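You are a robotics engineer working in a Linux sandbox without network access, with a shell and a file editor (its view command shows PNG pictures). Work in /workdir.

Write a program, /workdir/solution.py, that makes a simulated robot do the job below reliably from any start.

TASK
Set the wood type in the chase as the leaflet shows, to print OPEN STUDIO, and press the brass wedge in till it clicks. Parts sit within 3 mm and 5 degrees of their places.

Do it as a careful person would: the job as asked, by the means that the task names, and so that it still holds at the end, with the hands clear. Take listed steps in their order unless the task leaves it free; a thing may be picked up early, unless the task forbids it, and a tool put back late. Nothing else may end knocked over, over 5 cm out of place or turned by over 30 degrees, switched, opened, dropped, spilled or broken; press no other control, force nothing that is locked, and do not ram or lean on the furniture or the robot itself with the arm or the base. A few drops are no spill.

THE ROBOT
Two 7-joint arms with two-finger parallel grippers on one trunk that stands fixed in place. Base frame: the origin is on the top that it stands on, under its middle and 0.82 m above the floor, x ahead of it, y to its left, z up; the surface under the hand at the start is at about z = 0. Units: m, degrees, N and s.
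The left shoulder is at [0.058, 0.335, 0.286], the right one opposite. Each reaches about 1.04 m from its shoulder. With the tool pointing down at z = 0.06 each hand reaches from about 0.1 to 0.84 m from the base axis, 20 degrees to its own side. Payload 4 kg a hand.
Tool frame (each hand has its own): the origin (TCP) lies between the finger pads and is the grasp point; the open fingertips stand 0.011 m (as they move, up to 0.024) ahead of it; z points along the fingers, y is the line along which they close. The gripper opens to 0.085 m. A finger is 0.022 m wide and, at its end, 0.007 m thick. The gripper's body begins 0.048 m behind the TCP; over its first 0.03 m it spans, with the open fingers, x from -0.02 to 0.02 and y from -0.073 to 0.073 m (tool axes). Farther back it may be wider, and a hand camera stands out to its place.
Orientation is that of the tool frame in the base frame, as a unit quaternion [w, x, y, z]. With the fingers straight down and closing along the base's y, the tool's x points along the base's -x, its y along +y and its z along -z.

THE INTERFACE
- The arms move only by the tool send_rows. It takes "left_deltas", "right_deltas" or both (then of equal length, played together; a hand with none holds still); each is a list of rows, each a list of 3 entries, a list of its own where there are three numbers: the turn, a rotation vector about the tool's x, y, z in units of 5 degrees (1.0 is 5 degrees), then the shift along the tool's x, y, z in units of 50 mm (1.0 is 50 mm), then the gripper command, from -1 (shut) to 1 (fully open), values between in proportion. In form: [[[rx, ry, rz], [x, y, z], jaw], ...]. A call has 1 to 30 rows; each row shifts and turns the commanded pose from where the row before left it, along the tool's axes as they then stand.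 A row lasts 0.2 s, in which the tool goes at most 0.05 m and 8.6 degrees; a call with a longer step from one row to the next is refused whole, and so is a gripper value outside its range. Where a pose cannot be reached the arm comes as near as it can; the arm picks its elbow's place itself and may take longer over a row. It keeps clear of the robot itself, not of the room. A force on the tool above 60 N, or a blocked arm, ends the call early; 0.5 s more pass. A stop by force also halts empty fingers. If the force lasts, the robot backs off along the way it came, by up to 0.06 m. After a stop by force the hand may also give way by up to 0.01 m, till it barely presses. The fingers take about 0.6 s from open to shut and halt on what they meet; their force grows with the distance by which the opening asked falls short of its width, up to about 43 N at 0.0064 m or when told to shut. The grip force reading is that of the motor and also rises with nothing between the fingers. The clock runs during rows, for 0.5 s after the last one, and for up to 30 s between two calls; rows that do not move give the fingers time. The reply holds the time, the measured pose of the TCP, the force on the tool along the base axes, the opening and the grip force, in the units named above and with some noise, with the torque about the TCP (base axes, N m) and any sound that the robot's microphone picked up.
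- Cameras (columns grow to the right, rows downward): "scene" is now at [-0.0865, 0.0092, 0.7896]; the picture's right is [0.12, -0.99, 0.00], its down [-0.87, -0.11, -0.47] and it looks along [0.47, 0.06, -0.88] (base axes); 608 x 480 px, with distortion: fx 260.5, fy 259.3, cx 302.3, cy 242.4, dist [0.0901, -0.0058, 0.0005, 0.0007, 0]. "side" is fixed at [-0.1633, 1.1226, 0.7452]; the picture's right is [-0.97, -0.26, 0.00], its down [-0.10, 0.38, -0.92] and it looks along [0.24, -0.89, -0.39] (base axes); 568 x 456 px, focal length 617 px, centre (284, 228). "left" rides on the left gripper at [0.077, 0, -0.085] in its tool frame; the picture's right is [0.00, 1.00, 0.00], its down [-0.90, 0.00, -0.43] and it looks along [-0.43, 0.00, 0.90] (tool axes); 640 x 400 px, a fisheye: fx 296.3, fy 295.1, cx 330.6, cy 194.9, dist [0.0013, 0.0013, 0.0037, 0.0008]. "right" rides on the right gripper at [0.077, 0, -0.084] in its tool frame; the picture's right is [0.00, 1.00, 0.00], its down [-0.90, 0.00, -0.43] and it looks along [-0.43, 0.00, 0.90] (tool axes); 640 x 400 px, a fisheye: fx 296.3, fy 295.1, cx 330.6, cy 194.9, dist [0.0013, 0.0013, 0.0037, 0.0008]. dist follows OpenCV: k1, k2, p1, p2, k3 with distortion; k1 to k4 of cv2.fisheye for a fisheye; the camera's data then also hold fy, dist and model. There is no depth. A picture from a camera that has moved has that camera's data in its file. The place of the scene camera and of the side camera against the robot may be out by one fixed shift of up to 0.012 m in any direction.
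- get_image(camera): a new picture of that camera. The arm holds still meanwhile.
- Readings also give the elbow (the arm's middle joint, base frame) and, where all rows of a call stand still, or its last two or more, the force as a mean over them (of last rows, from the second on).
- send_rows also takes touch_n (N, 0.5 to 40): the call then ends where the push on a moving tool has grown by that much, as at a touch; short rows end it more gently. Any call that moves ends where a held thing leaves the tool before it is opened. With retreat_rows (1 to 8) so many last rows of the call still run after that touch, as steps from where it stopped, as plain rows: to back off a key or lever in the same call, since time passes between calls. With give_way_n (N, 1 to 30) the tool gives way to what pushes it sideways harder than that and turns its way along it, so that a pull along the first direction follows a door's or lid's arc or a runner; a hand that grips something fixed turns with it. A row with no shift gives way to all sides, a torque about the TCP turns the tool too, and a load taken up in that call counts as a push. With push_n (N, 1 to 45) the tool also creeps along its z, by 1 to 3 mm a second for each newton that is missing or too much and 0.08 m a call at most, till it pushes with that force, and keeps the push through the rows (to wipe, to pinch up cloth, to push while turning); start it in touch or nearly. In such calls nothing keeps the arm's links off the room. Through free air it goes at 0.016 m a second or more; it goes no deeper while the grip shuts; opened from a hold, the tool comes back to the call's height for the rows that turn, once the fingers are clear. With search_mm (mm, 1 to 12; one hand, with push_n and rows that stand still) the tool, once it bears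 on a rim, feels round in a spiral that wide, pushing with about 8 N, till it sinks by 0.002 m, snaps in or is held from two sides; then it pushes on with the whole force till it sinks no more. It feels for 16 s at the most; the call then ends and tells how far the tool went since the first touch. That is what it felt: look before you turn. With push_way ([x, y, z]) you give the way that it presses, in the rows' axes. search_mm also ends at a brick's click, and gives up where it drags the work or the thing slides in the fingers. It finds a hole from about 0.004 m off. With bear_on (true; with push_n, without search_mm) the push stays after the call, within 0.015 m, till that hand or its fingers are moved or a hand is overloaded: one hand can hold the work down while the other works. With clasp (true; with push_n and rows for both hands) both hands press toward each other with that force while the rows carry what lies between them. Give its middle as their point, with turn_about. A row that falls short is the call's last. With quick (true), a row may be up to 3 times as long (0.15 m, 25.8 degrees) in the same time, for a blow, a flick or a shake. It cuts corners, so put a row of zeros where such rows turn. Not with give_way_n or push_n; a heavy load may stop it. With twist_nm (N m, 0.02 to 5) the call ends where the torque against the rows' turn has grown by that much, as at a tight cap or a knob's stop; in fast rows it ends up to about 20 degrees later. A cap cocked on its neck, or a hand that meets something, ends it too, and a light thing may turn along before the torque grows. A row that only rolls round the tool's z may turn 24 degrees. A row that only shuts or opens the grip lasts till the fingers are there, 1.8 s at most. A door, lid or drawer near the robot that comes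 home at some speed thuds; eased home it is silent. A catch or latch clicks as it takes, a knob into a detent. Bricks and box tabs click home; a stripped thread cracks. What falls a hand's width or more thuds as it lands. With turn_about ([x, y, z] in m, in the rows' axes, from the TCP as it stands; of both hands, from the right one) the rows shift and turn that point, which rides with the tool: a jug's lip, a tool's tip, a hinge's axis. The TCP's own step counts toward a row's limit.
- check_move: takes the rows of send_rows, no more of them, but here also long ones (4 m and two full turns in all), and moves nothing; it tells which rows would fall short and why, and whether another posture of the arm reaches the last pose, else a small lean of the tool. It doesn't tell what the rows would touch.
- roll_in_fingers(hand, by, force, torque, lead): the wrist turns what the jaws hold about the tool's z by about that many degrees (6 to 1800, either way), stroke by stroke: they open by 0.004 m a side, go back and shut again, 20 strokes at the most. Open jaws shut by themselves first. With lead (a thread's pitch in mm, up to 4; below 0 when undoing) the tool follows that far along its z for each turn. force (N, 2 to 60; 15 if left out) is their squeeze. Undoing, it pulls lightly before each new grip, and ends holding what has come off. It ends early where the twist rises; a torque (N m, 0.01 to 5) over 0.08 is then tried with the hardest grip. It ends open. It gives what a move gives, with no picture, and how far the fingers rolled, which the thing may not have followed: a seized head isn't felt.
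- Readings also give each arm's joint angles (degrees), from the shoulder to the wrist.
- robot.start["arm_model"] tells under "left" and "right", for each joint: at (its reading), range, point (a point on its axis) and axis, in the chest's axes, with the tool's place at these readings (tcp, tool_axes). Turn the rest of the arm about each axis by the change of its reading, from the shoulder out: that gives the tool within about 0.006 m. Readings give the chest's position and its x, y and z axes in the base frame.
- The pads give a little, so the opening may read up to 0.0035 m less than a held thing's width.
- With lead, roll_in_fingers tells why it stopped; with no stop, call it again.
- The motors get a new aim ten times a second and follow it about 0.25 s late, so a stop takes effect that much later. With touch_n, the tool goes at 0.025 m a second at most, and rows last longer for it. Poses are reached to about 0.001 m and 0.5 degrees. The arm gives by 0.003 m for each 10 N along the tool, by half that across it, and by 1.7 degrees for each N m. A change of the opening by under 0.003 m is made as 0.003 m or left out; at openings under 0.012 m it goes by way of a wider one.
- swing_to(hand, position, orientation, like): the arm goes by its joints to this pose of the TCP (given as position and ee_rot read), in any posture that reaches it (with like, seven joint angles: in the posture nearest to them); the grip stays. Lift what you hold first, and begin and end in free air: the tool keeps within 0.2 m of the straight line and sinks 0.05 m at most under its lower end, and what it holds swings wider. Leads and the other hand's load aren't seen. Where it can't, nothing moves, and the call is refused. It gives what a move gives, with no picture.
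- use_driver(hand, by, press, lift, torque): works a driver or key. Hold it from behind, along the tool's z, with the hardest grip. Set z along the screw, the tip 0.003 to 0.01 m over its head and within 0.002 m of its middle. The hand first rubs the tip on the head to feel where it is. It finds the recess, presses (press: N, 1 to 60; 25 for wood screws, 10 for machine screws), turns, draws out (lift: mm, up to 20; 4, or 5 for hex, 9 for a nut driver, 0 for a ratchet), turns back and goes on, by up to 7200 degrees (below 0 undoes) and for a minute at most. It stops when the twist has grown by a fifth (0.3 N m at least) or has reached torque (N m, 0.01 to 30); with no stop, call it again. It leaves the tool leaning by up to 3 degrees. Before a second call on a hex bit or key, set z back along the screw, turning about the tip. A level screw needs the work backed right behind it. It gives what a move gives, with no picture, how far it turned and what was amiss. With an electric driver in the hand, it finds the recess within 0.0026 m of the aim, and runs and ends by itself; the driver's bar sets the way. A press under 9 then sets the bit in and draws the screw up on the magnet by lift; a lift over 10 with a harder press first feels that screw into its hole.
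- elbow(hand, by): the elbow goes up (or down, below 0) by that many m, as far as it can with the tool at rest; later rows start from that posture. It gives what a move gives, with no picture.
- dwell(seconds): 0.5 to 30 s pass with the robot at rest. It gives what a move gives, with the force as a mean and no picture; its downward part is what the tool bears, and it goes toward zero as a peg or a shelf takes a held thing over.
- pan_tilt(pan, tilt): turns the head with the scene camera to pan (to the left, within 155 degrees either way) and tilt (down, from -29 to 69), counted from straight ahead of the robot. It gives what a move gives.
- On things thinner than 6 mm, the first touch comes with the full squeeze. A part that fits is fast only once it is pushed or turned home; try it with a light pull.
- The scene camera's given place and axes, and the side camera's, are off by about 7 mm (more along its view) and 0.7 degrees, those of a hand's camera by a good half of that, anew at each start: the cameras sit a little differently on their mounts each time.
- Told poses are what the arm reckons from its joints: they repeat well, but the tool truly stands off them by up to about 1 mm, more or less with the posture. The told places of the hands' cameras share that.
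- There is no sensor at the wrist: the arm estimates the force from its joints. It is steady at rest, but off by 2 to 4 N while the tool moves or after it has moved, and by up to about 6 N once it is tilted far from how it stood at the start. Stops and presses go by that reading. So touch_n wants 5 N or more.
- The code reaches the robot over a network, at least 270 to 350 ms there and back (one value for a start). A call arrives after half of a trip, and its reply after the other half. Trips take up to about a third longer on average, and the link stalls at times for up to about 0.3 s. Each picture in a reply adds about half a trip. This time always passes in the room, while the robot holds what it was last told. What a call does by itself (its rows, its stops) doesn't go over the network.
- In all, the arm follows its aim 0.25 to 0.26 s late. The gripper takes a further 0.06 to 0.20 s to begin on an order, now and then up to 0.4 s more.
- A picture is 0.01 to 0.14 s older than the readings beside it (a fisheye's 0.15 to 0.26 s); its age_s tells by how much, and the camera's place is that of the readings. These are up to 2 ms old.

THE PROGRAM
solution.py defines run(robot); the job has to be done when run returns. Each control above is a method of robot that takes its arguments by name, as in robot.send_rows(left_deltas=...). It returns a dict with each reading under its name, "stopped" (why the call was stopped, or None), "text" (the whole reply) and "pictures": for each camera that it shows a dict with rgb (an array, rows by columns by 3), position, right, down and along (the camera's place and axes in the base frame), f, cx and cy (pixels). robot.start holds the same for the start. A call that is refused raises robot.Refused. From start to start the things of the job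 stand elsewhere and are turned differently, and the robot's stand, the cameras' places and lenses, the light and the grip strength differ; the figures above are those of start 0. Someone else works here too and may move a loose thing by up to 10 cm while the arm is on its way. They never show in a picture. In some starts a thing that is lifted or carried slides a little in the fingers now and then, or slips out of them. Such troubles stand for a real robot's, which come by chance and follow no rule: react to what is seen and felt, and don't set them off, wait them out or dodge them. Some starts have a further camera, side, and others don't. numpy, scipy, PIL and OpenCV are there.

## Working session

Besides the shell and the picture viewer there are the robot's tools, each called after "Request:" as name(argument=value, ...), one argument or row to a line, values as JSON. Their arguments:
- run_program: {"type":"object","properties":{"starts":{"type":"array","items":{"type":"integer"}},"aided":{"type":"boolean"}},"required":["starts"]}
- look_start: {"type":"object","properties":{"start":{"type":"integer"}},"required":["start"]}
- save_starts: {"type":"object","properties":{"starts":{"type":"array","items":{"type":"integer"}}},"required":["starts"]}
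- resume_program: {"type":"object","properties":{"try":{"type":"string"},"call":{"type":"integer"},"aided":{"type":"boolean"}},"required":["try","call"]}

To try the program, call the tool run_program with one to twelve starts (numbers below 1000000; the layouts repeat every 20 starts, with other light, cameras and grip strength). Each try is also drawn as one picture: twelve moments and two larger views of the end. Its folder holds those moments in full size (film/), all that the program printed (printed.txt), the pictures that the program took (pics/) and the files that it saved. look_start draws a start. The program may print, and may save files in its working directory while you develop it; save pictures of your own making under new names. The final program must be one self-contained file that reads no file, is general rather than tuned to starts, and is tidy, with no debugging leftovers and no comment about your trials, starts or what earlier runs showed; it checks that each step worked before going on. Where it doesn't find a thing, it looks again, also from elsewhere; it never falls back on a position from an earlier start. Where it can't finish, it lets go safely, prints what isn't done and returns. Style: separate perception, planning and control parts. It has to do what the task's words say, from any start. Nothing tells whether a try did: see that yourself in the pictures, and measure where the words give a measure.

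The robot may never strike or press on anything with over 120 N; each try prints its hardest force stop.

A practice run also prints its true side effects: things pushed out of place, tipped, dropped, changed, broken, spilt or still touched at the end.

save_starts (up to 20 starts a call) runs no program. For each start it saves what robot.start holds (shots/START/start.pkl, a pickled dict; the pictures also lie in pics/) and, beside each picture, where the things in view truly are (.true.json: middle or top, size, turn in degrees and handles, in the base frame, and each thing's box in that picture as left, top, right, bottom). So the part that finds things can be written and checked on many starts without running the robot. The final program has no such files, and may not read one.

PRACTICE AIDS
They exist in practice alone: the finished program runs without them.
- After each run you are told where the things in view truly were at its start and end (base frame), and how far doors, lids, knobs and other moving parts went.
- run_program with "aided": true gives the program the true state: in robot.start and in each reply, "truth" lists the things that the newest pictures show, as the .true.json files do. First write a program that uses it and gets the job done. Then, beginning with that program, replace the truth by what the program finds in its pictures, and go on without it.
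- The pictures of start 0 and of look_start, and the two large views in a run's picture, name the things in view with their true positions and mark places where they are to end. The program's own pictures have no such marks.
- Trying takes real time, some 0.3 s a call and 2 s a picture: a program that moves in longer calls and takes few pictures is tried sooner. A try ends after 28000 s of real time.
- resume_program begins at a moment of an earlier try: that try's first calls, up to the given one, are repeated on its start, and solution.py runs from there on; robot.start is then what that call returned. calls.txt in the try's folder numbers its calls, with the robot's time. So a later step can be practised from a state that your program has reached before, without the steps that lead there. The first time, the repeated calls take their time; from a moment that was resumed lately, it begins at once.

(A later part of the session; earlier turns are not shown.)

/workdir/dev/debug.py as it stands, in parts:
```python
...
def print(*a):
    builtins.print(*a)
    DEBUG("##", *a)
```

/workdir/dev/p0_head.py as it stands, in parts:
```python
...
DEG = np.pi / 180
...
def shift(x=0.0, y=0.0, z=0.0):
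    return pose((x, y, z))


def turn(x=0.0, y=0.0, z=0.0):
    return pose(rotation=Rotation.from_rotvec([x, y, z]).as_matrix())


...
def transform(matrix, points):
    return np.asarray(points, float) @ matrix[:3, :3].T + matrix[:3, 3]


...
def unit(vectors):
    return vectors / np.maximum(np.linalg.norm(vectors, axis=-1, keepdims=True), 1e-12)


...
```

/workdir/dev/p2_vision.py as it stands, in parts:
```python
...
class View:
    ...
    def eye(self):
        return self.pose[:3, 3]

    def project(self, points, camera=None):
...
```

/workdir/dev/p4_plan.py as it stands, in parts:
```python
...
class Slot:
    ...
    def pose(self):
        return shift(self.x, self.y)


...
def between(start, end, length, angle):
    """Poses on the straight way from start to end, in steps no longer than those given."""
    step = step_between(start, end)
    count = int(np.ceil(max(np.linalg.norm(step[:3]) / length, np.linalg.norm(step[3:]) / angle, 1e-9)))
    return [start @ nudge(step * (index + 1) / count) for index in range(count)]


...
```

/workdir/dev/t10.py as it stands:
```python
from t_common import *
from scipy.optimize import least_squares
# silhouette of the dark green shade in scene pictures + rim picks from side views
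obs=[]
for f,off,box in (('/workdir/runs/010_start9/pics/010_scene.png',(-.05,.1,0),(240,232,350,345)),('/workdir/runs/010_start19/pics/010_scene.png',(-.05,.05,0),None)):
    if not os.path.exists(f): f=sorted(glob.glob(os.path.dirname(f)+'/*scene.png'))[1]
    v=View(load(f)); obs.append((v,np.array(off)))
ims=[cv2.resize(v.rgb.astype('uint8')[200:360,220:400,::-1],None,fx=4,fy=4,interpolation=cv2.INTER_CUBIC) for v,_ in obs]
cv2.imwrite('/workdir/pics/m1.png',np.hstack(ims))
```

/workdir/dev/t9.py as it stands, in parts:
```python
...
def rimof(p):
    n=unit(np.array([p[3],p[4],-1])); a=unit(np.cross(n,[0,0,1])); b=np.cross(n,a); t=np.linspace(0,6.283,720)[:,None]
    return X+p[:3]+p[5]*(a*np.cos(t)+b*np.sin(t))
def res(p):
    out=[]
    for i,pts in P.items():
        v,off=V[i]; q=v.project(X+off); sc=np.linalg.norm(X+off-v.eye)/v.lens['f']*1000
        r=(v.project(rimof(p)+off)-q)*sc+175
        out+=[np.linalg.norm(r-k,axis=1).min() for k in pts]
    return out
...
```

View /workdir/pics/m1.png

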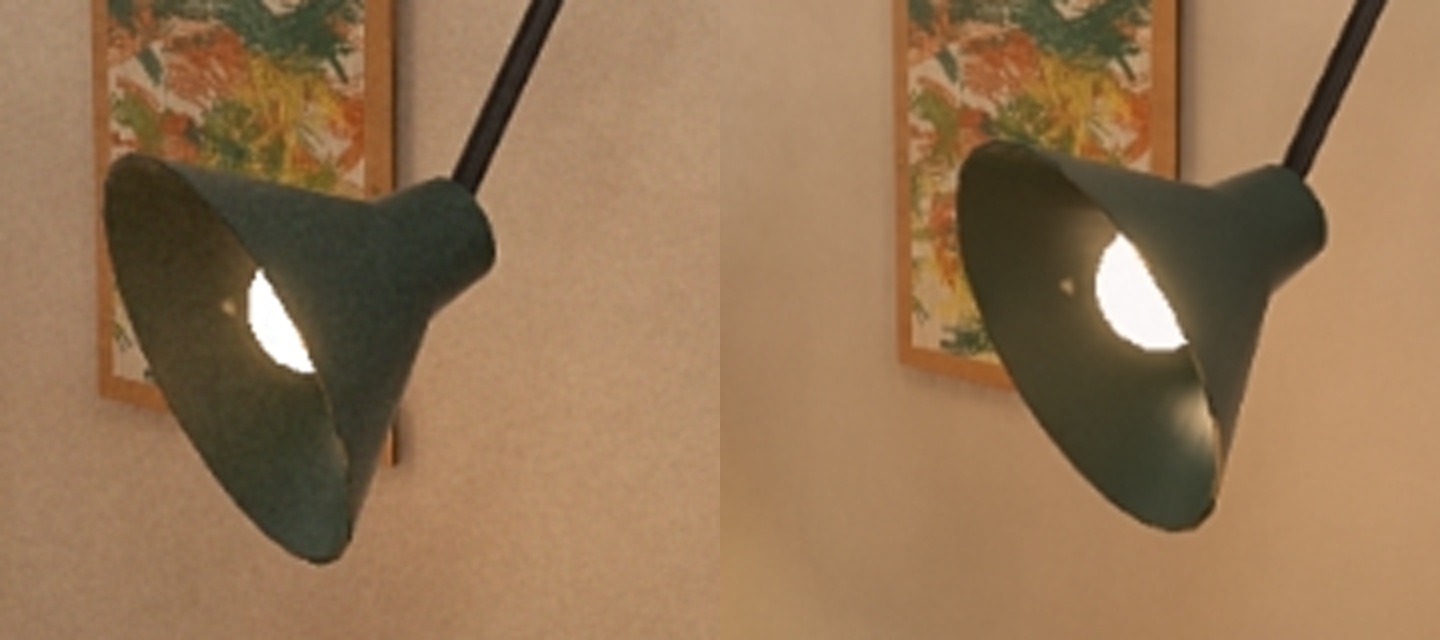

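```bash
cd /workdir/dev; cat > t11.py <<'E'
exec(open('/workdir/dev/t9.py').read().split("s=least_squares")[0])
exec(open('/workdir/dev/t10.py').read().split("ims=")[0])
Q=[[(135,153),(105,190),(120,290),(170,410),(240,510),(322,563),(350,520),(340,440),(310,355),(262,268),(195,185)],
[(280,141),(238,190),(250,280),(305,400),(380,495),(455,530),(497,490),(490,410),(465,340),(400,235),(340,168)]]
def res2(p):
    out=[0.5*r for r in res(p)]
    for (v,off),pts in zip(obs,Q):
        r=v.project(rimof(p)+off)
        out+=[2*np.linalg.norm(r-((np.array(k)+.5)/4-.5+[220,200]),axis=1).min() for k in pts]
    return out
s=least_squares(res2,[-.03,0,-.03,-1.5,0.2,.095],x_scale=[.01,.01,.01,.1,.1,.01]); r=rimof(s.x)
print(X,np.round(s.x,3).tolist(),np.abs(s.fun).mean(),'lowest',r[np.argmin(r[:,2])]*1e3,'min',r.min(0)*1e3,'max',r.max(0)*1e3, 'centre',r.mean(0)*1e3,unit(np.array([s.x[3],s.x[4],-1])))
E
python3 t11.py | tail -1
cat > emu.py <<'E'
from t_common import *
class Emu:
    def __init__(s,start,hand):
        m=start['arm_model'][hand]; s.at=np.array(m['at'])*DEG; s.pt=np.array(m['point'])+start['chest position']; s.ax=np.array(m['axis'])
        s.rng=np.array(m['range'])*DEG
        w,x,y,z=start[hand+'_ee_rot']; s.T0=pose(start[hand+'_position'],Rotation.from_quat([x,y,z,w]).as_matrix())
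    def fk(s,q):
        T=np.eye(4); P=[];A=[]
        for i in range(7):
            P.append(transform(T,s.pt[i])); A.append(T[:3,:3]@s.ax[i])
            T=T@shift(*s.pt[i])@turn(*(s.ax[i]*(q[i]-s.at[i])))@shift(*-s.pt[i])
        return T@s.T0,np.array(P),np.array(A)
    def ik(s,q,goal,w=np.ones(7)):
        for _ in range(6):
            T,P,A=s.fk(q); e=np.r_[goal[:3,3]-T[:3,3],Rotation.from_matrix(goal[:3,:3]@T[:3,:3].T).as_rotvec()]
            J=np.vstack([np.cross(A,T[:3,3]-P).T,A.T])
            free=np.ones(7)
            for _ in range(3):
                Jw=J*w*free; dq=w*free*(Jw.T@np.linalg.solve(Jw@Jw.T+1e-5*np.eye(6),e))
                hit=((q+dq<s.rng[:,0])|(q+dq>s.rng[:,1]))&(free>0)
                if not hit.any(): break
                free[hit]=0
            q=np.clip(q+dq,s.rng[:,0],s.rng[:,1])
        return q
    def follow(s,q,ways):
        out=[q]
        for g in ways:
            for t in between(s.fk(q)[0],g,0.01,3*DEG): q=s.ik(q,t); out.append(q)
        return out
    def swivel(s,q):
        T,P,A=s.fk(q); S,E,W=P[1],P[3],P[5]; a=unit(W-S); up=unit(np.array([0,0,1.])-a*a[2]); side=np.cross(up,a)
        return np.degrees(np.arctan2((E-S)@side,(E-S)@up))
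    def balls(s,q):
        T,P,A=s.fk(q); S,E,W=P[1],P[3],P[5]; t=np.linspace(0,1,12)[:,None]; u=np.linspace(-1,1,5)[:,None]
        return np.vstack([S+t*(E-S),E+t*(W-E),E+u*A[3]*0.035,W+u*A[5]*0.02,W+t*(T[:3,3]-W)*.6])
def lamp(off):
    c=np.array(LAMP_C)+off; n=unit(np.array(LAMP_N)); a=unit(np.cross(n,[0,0,1])); b=np.cross(n,a); t=np.linspace(0,6.283,60)[:,None]
    return np.vstack([c-n*d+r*(a*np.cos(t)+b*np.sin(t)) for d,r in [(0,.095),(0,.07),(0,.04),(.02,.08),(.04,.065),(.06,.05),(.08,.035),(.12,.03)]])
def clear(e,q,L): return np.linalg.norm(e.balls(q)[:,None]-L,axis=2).min()-0.05
E
```

```text
[0.35 0.27 0.8 ] [-0.038, 0.012, -0.018, -2.622, 1.038, 0.09] 5.763629906091686 lowest [337.13 267.55 698.25] min [265.69 194.21 698.25] max [352.64 363.45 868.34] centre [309.21 278.95 783.29] [-0.88  0.35 -0.33]
```

```bash
cd /workdir/dev; cat > t11.py <<'E'
exec(open('/workdir/dev/t9.py').read().split("s=least_squares")[0])
exec(open('/workdir/dev/t10.py').read().split("ims=")[0])
Q=[[(135,153),(105,190),(120,290),(170,410),(240,510),(322,563),(350,520),(340,440),(310,355),(262,268),(195,185)],
[(280,141),(238,190),(250,280),(305,400),(380,495),(455,530),(497,490),(490,410),(465,340),(400,235),(340,168)]]
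def res2(p):
    out=[]; k=6
    for i,pts in P.items():
        v,off=V[i]; q=v.project(X+off); sc=np.linalg.norm(X+off-v.eye)/v.lens['f']*1000
        r=(v.project(rimof(p)+off)-q)*sc+175+p[k:k+2]*1e3; k+=2
        out+=[.3*np.linalg.norm(r-kk,axis=1).min() for kk in pts]
    for (v,off),pts in zip(obs,Q):
        r=v.project(rimof(p)+off)+p[k:k+2]*400; k+=2
        out+=[np.linalg.norm(r-((np.array(kk)+.5)/4-.5+[220,200]),axis=1).min() for kk in pts]
    return out+list(p[6:]*100)
for ny in (-.3,0,.6):
    s=least_squares(res2,np.r_[[-.03,0,-.03,-1.5,ny,.095],np.zeros(12)],x_scale=[.01,.01,.01,.1,.1,.01]+[.01]*12); r=rimof(s.x)
    print(np.round(s.x*1e3).tolist(),np.abs(s.fun).mean(),'lowest',r[np.argmin(r[:,2])]*1e3,'centre',r.mean(0)*1e3,unit(np.array([s.x[3],s.x[4],-1])))
E
python3 t11.py | tail -3
```

```text
[-36.0, 15.0, -19.0, -2541.0, 950.0, 89.0, 1.0, -10.0, -11.0, -13.0, -8.0, 6.0, 15.0, 2.0, -6.0, 13.0, 15.0, 0.0] 0.5369892514767113 lowest [339.11 270.68 699.19] centre [310.33 281.77 782.87] [-0.88  0.33 -0.35]
[-37.0, 15.0, -18.0, -2542.0, 952.0, 89.0, 1.0, -10.0, -11.0, -13.0, -9.0, 6.0, 15.0, 2.0, -6.0, 14.0, 16.0, 0.0] 0.5388025971833431 lowest [338.82 270.56 699.4 ] centre [310.06 281.66 783.07] [-0.88  0.33 -0.35]
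[-37.0, 15.0, -18.0, -2539.0, 950.0, 89.0, 1.0, -9.0, -11.0, -12.0, -9.0, 6.0, 15.0, 2.0, -6.0, 14.0, 16.0, 1.0] 0.5408936480288442 lowest [338.75 270.69 699.79] centre [309.97 281.79 783.42] [-0.88  0.33 -0.35]
```

```bash
cd /workdir; ls; ls dev; wc -l dev/p*.py; cat dev/build.sh; cat dev/p0_head.py dev/p1_shapes.py
```

```text
dev
pics
runs
shots
solution.py
start0
summ.py
base.py
build.sh
cal1.py
cam.py
debug.py
e1.py
e2.py
e3.py
e4.py
e5.py
emu.py
geom.py
gl.py
m004.pkl
p0_head.py
p1_shapes.py
p2_vision.py
p3_world.py
p4_plan.py
p5_ctrl.py
pfit.py
rep.sh
t1.py
t10.py
t11.py
t2.py
t3.py
t4.py
t6.py
t7.py
t8.py
t9.py
t_common.py
x004.pkl
   79 dev/p0_head.py
  154 dev/p1_shapes.py
  272 dev/p2_vision.py
  148 dev/p3_world.py
  195 dev/p4_plan.py
  467 dev/p5_ctrl.py
   43 dev/pfit.py
 1358 total
#!/bin/bash
cd /workdir/dev
if [ "$1" = final ]; then cat p[0-9]_*.py | grep -v '^ *DEBUG(' > ../solution.py; else cat p[0-9]_*.py debug.py > ../solution.py; fi
python3 -c "import sys; sys.dont_write_bytecode=True; sys.path.insert(0,'/workdir'); import solution"
"""Set wood type in a chase to print OPEN STUDIO and lock it with the brass wedge.

Lengths are in metres and angles in radians unless a name says otherwise.  A pose is a 4 x 4
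matrix.  Every part has its own frame: origin in the middle of its foot, x along the line of
type (to the right), y toward the head of the letters, z up.
"""
import itertools
import re
from dataclasses import dataclass

import cv2
import numpy as np
from scipy.spatial import ConvexHull
from scipy.spatial.transform import Rotation

MM = 1e-3
DEG = np.pi / 180


# ======================================================================================
# Geometry
# ======================================================================================

def pose(position=(0, 0, 0), rotation=None):
    matrix = np.eye(4)
    matrix[:3, 3] = position
    if rotation is not None:
        matrix[:3, :3] = rotation
    return matrix


def shift(x=0.0, y=0.0, z=0.0):
    return pose((x, y, z))


def turn(x=0.0, y=0.0, z=0.0):
    return pose(rotation=Rotation.from_rotvec([x, y, z]).as_matrix())


def nudge(step):
    """The pose of a shift and a rotation vector, given as six numbers."""
    return shift(*step[:3]) @ turn(*step[3:])


def step_between(start, end):
    """The six numbers that lead from one pose to another, in the axes of the first."""
    change = inverse(start) @ end
    return np.r_[change[:3, 3], Rotation.from_matrix(change[:3, :3]).as_rotvec()]


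def inverse(matrix):
    return pose(-matrix[:3, :3].T @ matrix[:3, 3], matrix[:3, :3].T)


def transform(matrix, points):
    return np.asarray(points, float) @ matrix[:3, :3].T + matrix[:3, 3]


def heading(matrix):
    return np.arctan2(matrix[1, 0], matrix[0, 0])


def tilt(matrix):
    return np.arccos(np.clip(matrix[2, 2], -1, 1))


def level(matrix, height):
    """The same place and heading, standing upright at the given height."""
    return shift(*matrix[:2, 3], height) @ turn(z=heading(matrix))


def unit(vectors):
    return vectors / np.maximum(np.linalg.norm(vectors, axis=-1, keepdims=True), 1e-12)


def rectangle(width, depth, x=0.0, y=0.0):
    return np.array([[-1, -1], [1, -1], [1, 1], [-1, 1]]) * [width / 2, depth / 2] + [x, y]


# ======================================================================================
# The things of the job: solid models, and the layout that the leaflet shows
# ======================================================================================

HIDDEN, BOARD, WOOD, INK, IRON, STEEL, RED, BROWN, BRASS = range(9)
LOG_COLOUR = np.log([[100, 100, 100], [150, 95, 55], [175, 113, 48], [65, 47, 39], [80, 61, 51],
                     [185, 139, 98], [215, 45, 25], [160, 68, 28], [195, 122, 32]])
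HUES = {BRASS: [-0.3, 1.2, -0.75], BROWN: [1, -1, 0]}       # these stand out by their hue alone

BOARD_TOP = 26 * MM
BED = 4 * MM                    # the bed of the chase and the top of its walls, over its foot
WALL_TOP = 15 * MM
INSIDE = np.array([166, 118]) * MM
FINGER_WIDTH = 22 * MM
FINGER_THICKNESS = 7 * MM

STROKE = 5.5
GLYPHS = {  # middle lines of the strokes in mm, mirrored as they are seen on the blocks
    "O": [[(5.6, 15.2), (10.2, 10.4), (10.2, -10.4), (5.6, -15.2), (-5.6, -15.2),
           (-10.2, -10.4), (-10.2, 10.4), (-5.6, 15.2), (5.6, 15.2)]],
    "P": [[(10.2, -18), (10.2, 15.2), (-5.6, 15.2), (-10.2, 10.4), (-10.2, 2.7), (-5.6, -2.3),
           (10.2, -2.3)]],
    "E": [[(-12.9, 15.2), (10.2, 15.2), (10.2, -15.2), (-12.9, -15.2)], [(-8.9, 0), (10.2, 0)]],
    "N": [[(-10.2, 18), (-10.2, -18)], [(10.2, 18), (10.2, -18)], [(-10.2, -16), (10.2, 16)]],
    "S": [[(-12, 8.4), (-5.6, 15.2), (5.6, 15.2), (10.2, 10.4), (10.2, 4.6), (5.7, 0.8),
           (-5.7, -0.8), (-10.2, -4.6), (-10.2, -10.4), (-5.6, -15.2), (5.6, -15.2), (12, -8.4)]],
    "T": [[(-12.9, 15.2), (12.9, 15.2)], [(0, 15.2), (0, -18)]],
    "U": [[(-10.2, 18), (-10.2, -10.4), (-5.6, -15.2), (5.6, -15.2), (10.2, -10.4), (10.2, 18)]],
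    "D": [[(10.2, 15.2), (10.2, -15.2), (-5.6, -15.2), (-10.2, -10.4), (-10.2, 10.4),
           (-5.6, 15.2), (10.2, 15.2)]],
    "I": [[(0, 18), (0, -18)]],
    "L": [[(10.2, 18), (10.2, -15.2), (-12.9, -15.2)]],
    "R": [[(10.2, -18), (10.2, 15.2), (-5.6, 15.2), (-10.2, 10.4), (-10.2, 4.2), (-5.6, -0.8),
           (10.2, -0.8)], [(-0.9, -0.8), (-11.1, -17.5)]],
}


class Solid:
    """A convex solid of one material, lofted through outlines given as (corners, height) in mm."""

    def __init__(self, material, *outlines):
        self.material = material
        rings = [np.c_[corners, np.full(len(corners), height)] * MM for corners, height in outlines]
        self.corners = np.concatenate(rings)
        self.planes = np.unique(np.round(ConvexHull(self.corners).equations, 7), axis=0)
        self.edges = [edge for ring in rings for edge in zip(ring, np.roll(ring, -1, axis=0))]
        self.edges += [edge for low, high in zip(rings, rings[1:]) for edge in zip(low, high)]

    def depth(self, origin, rays):
        """How far each ray runs till it enters the solid; infinity where it misses."""
        slope = rays @ self.planes[:, :3].T
        gap = -(self.planes[:, :3] @ origin + self.planes[:, 3])
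        cut = gap / np.where(np.abs(slope) < 1e-12, 1e-12, slope)
        enter = np.where(slope <= -1e-12, cut, 0).max(axis=1)
        leave = np.where(slope > -1e-12, cut, np.inf).min(axis=1)
        return np.where(enter < leave, enter, np.inf)


def prism(material, corners, low, high):
    return Solid(material, (corners, low), (corners, high))


class Shape:
    """A thing made of solids, with points along its edges for matching it to pictures.

    key is the material that marks it out against the material ground; size is that of its
    body without any relief, and symmetric tells that a half turn leaves it the same.
    """

    def __init__(self, name, solids, size, key, ground, symmetric=False, spacing=1.5):
        self.name, self.solids, self.key, self.ground = name, solids, key, ground
        self.size, self.symmetric = np.array(size) * MM, symmetric
        corners = np.concatenate([solid.corners for solid in solids])
        self.height = corners[:, 2].max()
        self.middle = (corners.min(axis=0) + corners.max(axis=0)) / 2
        self.radius = np.linalg.norm(corners - self.middle, axis=1).max()
        points, tangents = [], []
        for start, end in (edge for solid in solids for edge in solid.edges):
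            count = int(np.linalg.norm(end - start) / (spacing * MM)) - 1
            for share in np.arange(1, count + 1) / (count + 1) if count > 0 else ():
                points.append(start + share * (end - start))
                tangents.append(unit(end - start))
        self.points, self.tangents = np.array(points), np.array(tangents)


def stroke_outlines(line):
    """The four corners of each straight piece of a stroke, mitred where pieces meet."""
    line = np.array(line, float)
    normals = unit(np.diff(line, axis=0)) @ [[0, 1], [-1, 0]]
    closed = np.allclose(line[0], line[-1])
    before = np.vstack([normals[-1 if closed else 0], normals])
    after = np.vstack([normals, normals[0 if closed else -1]])
    mitre = (before + after) / (1 + (before * after).sum(axis=1, keepdims=True)) * STROKE / 2
    left, right = line + mitre, line - mitre
    return [np.array([left[i], left[i + 1], right[i + 1], right[i]]) for i in range(len(normals))]


def letter_shape(letter):
    width = 14 if letter == "I" else 30
    solids = [prism(WOOD, rectangle(width, 40), 0, 20)]
    solids += [prism(INK, corners, 20, 23) for line in GLYPHS[letter]
               for corners in stroke_outlines(line)]
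    return Shape(letter, solids, (width, 40, 20), INK, WOOD, symmetric=letter in "OISN")


def chase_shape():
    solids = [prism(STEEL, rectangle(226, 178), 0, 4), prism(RED, rectangle(50, 8, 0, 67), 14.5, 15.1)]
    for width, depth, x, y in ((198, 16, 0, 67), (198, 16, 0, -67), (16, 150, 91, 0), (16, 150, -91, 0)):
        foot = rectangle(width, depth, x, y)
        solids.append(Solid(IRON, (foot, 4), (foot, 13.5), (rectangle(width - 3, depth - 3, x, y), 15)))
    return Shape("chase", solids, (226, 178, 15), IRON, STEEL, spacing=3)


def spacing_shape(name, width, depth):
    body = rectangle(width, depth)
    solids = [Solid(BROWN, (rectangle(width - 2, depth - 2), 0), (body, 1.5), (body, 19))]
    return Shape(name, solids, (width, depth, 19), BROWN, BOARD, symmetric=True)


def wedge_shape():
    body = rectangle(164, 20)
    solids = [Solid(BRASS, (rectangle(160, 15), 0), (body, 6), (body, 12.5)),
              prism(BRASS, rectangle(60, 8), 12.5, 22.5)]
    return Shape("wedge", solids, (164, 20, 12.5), BRASS, BOARD, symmetric=True, spacing=2)


def gripper_shape(opening):
    """The fingers and their links in the tool frame, a little oversize: what they hide."""
    half, tip = opening / MM / 2, fingertip(opening) / MM
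    solids = [prism(HIDDEN, rectangle(42, 156), -130, tip - 62)]
    for side in (-1, 1):
        for width, thickness, back in ((24, 9, -1), (28, 18, 17), (42, 50, 36)):
            corners = rectangle(width, thickness, 0, side * (half - 1 + thickness / 2))
            solids.append(prism(HIDDEN, corners, tip - 62, tip - back))
    return Shape("gripper", solids, (42, 156, 0), HIDDEN, HIDDEN, spacing=1000)


def fingertip(opening):
    """How far the fingertips stand ahead of the tool's origin; they swing on links."""
    link = 57.15 * MM
    return 24.4 * MM - link + np.sqrt(link ** 2 - (opening / 2 - 6 * MM) ** 2)


LETTERS = [letter_shape(letter) for letter in GLYPHS]
CHASE = chase_shape()
SPACER = spacing_shape("spacer", 44, 40)
STRIP = spacing_shape("strip", 165, 16)
WEDGE = wedge_shape()
SHAPES = {shape.name: shape for shape in LETTERS + [SPACER, STRIP, WEDGE]}

# The leaflet's lines, from the red mark toward the robot; each is set from right to left.
LINES = (("O", "P", "E", "N", "spacer"), ("strip",), ("S", "T", "U", "D", "I", "O"), ("wedge",))
```

```bash
cd /workdir; cat dev/p2_vision.py
```

```text
# ======================================================================================
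# Perception: pictures, edge matching and template search
# ======================================================================================

@dataclass(eq=False)
class Body:
    shape: Shape
    pose: np.ndarray

    @property
    def middle(self):
        return transform(self.pose, self.shape.middle)


def cast(origin, rays, bodies):
    """The depth and the material that each ray meets first."""
    depth, material = np.full(len(rays), np.inf), np.full(len(rays), BOARD)
    for body in bodies:
        toward = body.middle - origin
        near = np.flatnonzero(toward @ toward - (rays @ toward) ** 2 < body.shape.radius ** 2)
        if len(near) == 0:
            continue
        start, local = transform(inverse(body.pose), origin), rays[near] @ body.pose[:3, :3]
        for solid in body.shape.solids:
            entry = solid.depth(start, local)
            first = entry < depth[near]
            depth[near[first]], material[near[first]] = entry[first], solid.material
    return depth, material


def contrast_weights(inner, outer):
    """Weights of the log colours that tell one material from another, hue before brightness."""
    change = LOG_COLOUR[outer] - LOG_COLOUR[inner]
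    weights = change - 0.7 * change.mean(axis=-1, keepdims=True)
    for material, hue in HUES.items():
        weights = np.where((np.equal(inner, material) | np.equal(outer, material))[..., None], hue, weights)
    scale = (weights * change).sum(axis=-1, keepdims=True)
    return weights * scale / np.maximum(scale ** 2, 1e-4)


class View:
    """One picture with its camera model and whatever of the robot hides a part of it."""

    def __init__(self, picture, mount=None, tool=None, opening=None):
        self.lens = picture
        self.rgb = np.asarray(picture["rgb"], np.float32)
        axes = np.stack([picture["right"], picture["down"], picture["along"]], axis=1)
        self.told = pose(picture["position"], Rotation.from_matrix(axes).as_matrix())
        self.pose = self.told if mount is None else self.told @ mount
        self.tool = tool
        self.screens = [] if tool is None else [Body(gripper_shape(opening), tool)]

    @property
    def eye(self):
        return self.pose[:3, 3]

    def project(self, points, camera=None):
        camera, lens = self.pose if camera is None else camera, self.lens
        x, y, z = np.moveaxis((points - camera[:3, 3]) @ camera[:3, :3], -1, 0)
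        if lens.get("model") == "fisheye":
            radius = np.hypot(x, y) + 1e-12
            angle = np.arctan2(radius, z)
            scale = angle * np.polyval([*lens["dist"][::-1], 1], angle ** 2) / radius
            x, y = x * scale, y * scale
        else:
            k1, k2, p1, p2, k3 = lens.get("dist", np.zeros(5))
            x, y = x / np.maximum(z, 1e-3), y / np.maximum(z, 1e-3)
            r2 = np.minimum(x * x + y * y, 4)
            scale = np.polyval([k3, k2, k1, 1], r2)
            x, y = (x * scale + 2 * p1 * x * y + p2 * (r2 + 2 * x * x),
                    y * scale + 2 * p2 * x * y + p1 * (r2 + 2 * y * y))
        return np.stack([lens["cx"] + lens["f"] * x, lens["cy"] + lens.get("fy", lens["f"]) * y], -1)

    def covers(self, pixels, margin=4):
        rows, columns = self.rgb.shape[:2]
        inside = ((pixels >= margin) & (pixels < [columns - margin, rows - margin])).all(axis=-1)
        if self.lens.get("model") == "fisheye":
            off_axis = np.linalg.norm(pixels - [self.lens["cx"], self.lens["cy"]], axis=-1)
            inside &= off_axis < 1.05 * self.lens["f"]
        return inside

    def colours(self, pixels):
        """The colours at an array of rows by columns of picture positions."""
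        pixels = pixels.astype(np.float32)
        return cv2.remap(self.rgb, pixels[..., 0], pixels[..., 1], cv2.INTER_LINEAR,
                         borderMode=cv2.BORDER_REPLICATE)

    def sees(self, points):
        """Which points lie in the picture, clear of the fingers."""
        rays = unit(points - self.eye)
        return self.covers(self.project(points)) & np.isinf(cast(self.eye, rays, self.screens)[0])


@dataclass
class Edges:
    """Edge points of a body (in its frame) and where a picture shows them, across the edge."""
    view: View
    points: np.ndarray
    pixels: np.ndarray
    normals: np.ndarray
    expected: int

    def misfit(self, body_pose, camera=None):
        shown = self.view.project(transform(body_pose, self.points), camera)
        return ((shown - self.pixels) * self.normals).sum(axis=1)


def match_edges(view, body, others, reach):
    """Find, within reach pixels, the body's edges at which two materials should meet."""
    local = body.shape.points
    points, tangents = transform(body.pose, local), body.shape.tangents @ body.pose[:3, :3].T
    rays, distance = unit(points - view.eye), np.linalg.norm(points - view.eye, axis=1)
    across = unit(np.cross(rays, tangents))
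    pixels = view.project(points)
    bodies = [body, *others, *view.screens]

    def meets(chosen, offset):
        return cast(view.eye, unit(rays[chosen] + across[chosen] * offset / view.lens["f"]), bodies)

    chosen = np.flatnonzero(view.covers(pixels))
    (depth_in, inner), (depth_out, outer) = meets(chosen, -0.1), meets(chosen, 0.1)
    usable = ((inner != outer) & (np.minimum(inner, outer) > HIDDEN)
              & ~(np.isin(inner, (WOOD, BOARD)) & np.isin(outer, (WOOD, BOARD)))
              & (np.abs(np.minimum(depth_in, depth_out) - distance[chosen]) < 0.7 * MM))
    chosen, inner, outer = chosen[usable], inner[usable], outer[usable]
    clean = (meets(chosen, -1.8)[1] == inner) & (meets(chosen, 1.8)[1] == outer)
    chosen, weights = chosen[clean], contrast_weights(inner[clean], outer[clean])
    if len(chosen) == 0:
        return Edges(view, np.zeros((0, 3)), np.zeros((0, 2)), np.zeros((0, 2)), 0)

    points, pixels = points[chosen], pixels[chosen]
    along = unit(view.project(points + tangents[chosen] * MM) - pixels)
    normals = along @ [[0, 1], [-1, 0]]
    normals *= np.sign(((view.project(points + across[chosen] * MM) - pixels) * normals).sum(axis=1))[:, None]
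    steps = np.arange(-reach - 3, reach + 3.1, 0.5)
    line = pixels[:, None] + steps[:, None] * normals[:, None]
    offset, found = locate_step(sum(view.colours(line + side * along[:, None]) for side in (-1, 0, 1)) / 3 + 4,
                                steps, weights, reach)
    return Edges(view, local[chosen][found], (pixels + normals * offset[:, None])[found],
                 normals[found], len(chosen))


def locate_step(profiles, steps, weights, reach):
    """Where each colour profile changes in the way that its weights ask for, and whether it does.

    A picture's hue is softer than its brightness, so the weights only pick the edge; its place
    is then taken from the change of colour that is really there.
    """
    rows = np.arange(len(profiles))
    change, steps = profiles[:, 4:] - profiles[:, :-4], steps[2:-2]
    response = (change / profiles.mean(axis=1, keepdims=True) * weights[:, None]).sum(axis=2)
    rough = np.argmax(np.where(np.abs(steps) <= reach, response * np.exp(-0.4 * (steps / reach) ** 2), -1), axis=1)
    jump = change[rows, rough - 2] + change[rows, rough + 2]
    sharp = (change * jump[:, None]).sum(axis=2)
    peak = np.argmax(np.where(np.abs(steps - steps[rough, None]) <= 1.5, sharp, -np.inf), axis=1)
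    before, top, after = (sharp[rows, peak + side] for side in (-1, 0, 1))
    fraction = np.clip(0.25 * (before - after) / np.minimum(before - 2 * top + after, -1e-6), -0.5, 0.5)
    return steps[peak] + fraction, response[rows, rough] > 0.12


def robust_solve(misfit, values, spread, scale):
    """Gauss-Newton steps on misfit (pixels), outliers weighted down, values held to 0 +- spread."""
    for _ in range(4):
        errors = misfit(values)
        slopes = np.stack([misfit(values + step) - errors for step in np.eye(len(values)) * 1e-5], 1) / 1e-5
        weighted = slopes.T / (1 + (errors / scale) ** 2) ** 2 / (4 * scale) ** 2
        values = values - np.linalg.solve(weighted @ slopes + np.diag(spread ** -2.0),
                                          weighted @ errors + values / spread ** 2)
    return values


def freedom(x, y, z, roll, pitch, yaw):
    """How far a pose may be off in its own axes, given in mm and degrees."""
    return np.maximum([x * MM, y * MM, z * MM, roll * DEG, pitch * DEG, yaw * DEG], 1e-6)


STANDING = freedom(8, 8, 0.4, 0, 0, 12)
ANY_WAY = freedom(8, 8, 6, 15, 15, 12)


def fit_body(views, body, others, spread=STANDING, reach=8):
    """Fit a body to pictures; gives the fitted body and the share of its edges that agree."""
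    values = np.zeros(6)
    for window in [size for size in (16, 8, 4) if size <= reach] + [2, 2]:
        fitted = Body(body.shape, body.pose @ nudge(values))
        matches = [match_edges(view, fitted, others, window) for view in views]
        if sum(len(edges.points) for edges in matches) < 20:
            return body, 0.0

        def misfit(trial):
            return np.concatenate([edges.misfit(body.pose @ nudge(trial)) for edges in matches])

        values = robust_solve(misfit, values, spread, window / 2.5)
    support = (np.abs(misfit(values)) < 0.8).sum() / sum(edges.expected for edges in matches)
    return Body(body.shape, body.pose @ nudge(values)), support


def fit_mount(views, chase, others):
    """How a hand camera sits on its mount, from pictures of the chase taken from several sides."""
    values = np.zeros(12)
    spread = np.r_[freedom(5, 5, 5, 0.6, 0.6, 0.6), freedom(15, 15, 0.3, 0.1, 0.1, 5)]
    for window in (16, 8, 4, 2, 2):
        fitted = Body(CHASE, chase.pose @ nudge(values[6:]))
        for view in views:
            view.pose = view.told @ nudge(values[:6])
        matches = [match_edges(view, fitted, others, window) for view in views]

        def misfit(trial):
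            mount, place = nudge(trial[:6]), chase.pose @ nudge(trial[6:])
            return np.concatenate([edges.misfit(place, edges.view.told @ mount) for edges in matches])

        values = robust_solve(misfit, values, spread, window / 2.5)
    support = (np.abs(misfit(values)) < 1.0).sum() / max(sum(edges.expected for edges in matches), 1)
    return nudge(values[:6]), Body(CHASE, chase.pose @ nudge(values[6:])), support


def grid(width, depth, cell):
    """Points of a flat grid about the origin, rows along y and columns along x."""
    x, y = ((np.arange(count) - (count - 1) / 2) * cell for count in
            (2 * round(width / cell / 2) + 1, 2 * round(depth / cell / 2) + 1))
    return np.stack([*np.meshgrid(x, y), np.zeros((len(y), len(x)))], axis=-1)


def key_contrast(view, shape, points):
    """How much more the picture looks like the shape's key material than its ground, at points."""
    weights = contrast_weights(shape.ground, shape.key)
    return (np.log(view.colours(view.project(points)) + 4) @ weights).astype(np.float32)


def template(shape, cell):
    """The key material of a shape as seen from straight above; round a letter it is half dark."""
    border = {IRON: 0, INK: 6 * MM}.get(shape.key, 16 * MM)
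    points = grid(shape.size[0] + border, shape.size[1] + border, cell / 3)
    above = np.array([0, 0, 10.0])
    material = cast(above, unit(points.reshape(-1, 3) - above), [Body(shape, np.eye(4))])[1]
    mask = (material == shape.key) + 0.7 * ((material == BOARD) & (shape.key == INK))
    mask = cv2.GaussianBlur(mask.reshape(points.shape[:2]).astype(np.float32), (0, 0), 2.0)
    return mask[(len(mask) // 2) % 3::3, (mask.shape[1] // 2) % 3::3]


def search(view, shapes, centre, radius, base, threshold):
    """Rough poses, best first, of upright shapes of one kind that stand at the height base."""
    kind = shapes[0]
    cell = 3 * MM if kind is CHASE else 1.5 * MM if kind.key == INK else 2 * MM
    height = base + (kind.height / 2 if kind.key in (BROWN, BRASS) else kind.height - MM)
    side = 2 * (radius + kind.radius + 10 * MM)
    points = grid(side, side, cell) + [centre[0], centre[1], height]
    picture = key_contrast(view, kind, points)
    clear = view.sees(points.reshape(-1, 3)).reshape(picture.shape)
    if not clear.any():
        return []
    picture[~clear] = np.median(picture[clear])
    middle = len(picture) // 2
    templates = [template(shape, cell) for shape in shapes]
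    hits = []
    for yaw in np.arange(0, 360, 10 if kind.radius < 40 * MM else 4):
        spin = cv2.getRotationMatrix2D((middle, middle), float(yaw), 1)
        turned = cv2.warpAffine(picture, spin, picture.shape, borderMode=cv2.BORDER_REPLICATE)
        for shape, pattern in zip(shapes, templates):
            if shape.symmetric and yaw >= 180:
                continue
            score = cv2.matchTemplate(turned, pattern, cv2.TM_CCOEFF_NORMED)
            peaks = (score > threshold) & (score == cv2.dilate(score, np.ones((9, 9))))
            for row, column in zip(*np.nonzero(peaks)):
                window = turned[row:row + pattern.shape[0], column:column + pattern.shape[1]]
                x, y = (np.array([column, row]) - (np.array(score.shape[::-1]) - 1) / 2) * cell
                if np.hypot(x, y) < radius and window.std() > 0.3 * pattern.std():
                    place = shift(centre[0], centre[1], base) @ turn(z=yaw * DEG) @ shift(x, y)
                    hits.append((score[row, column], Body(shape, place)))
    return sorted(hits, key=lambda hit: -hit[0])
```

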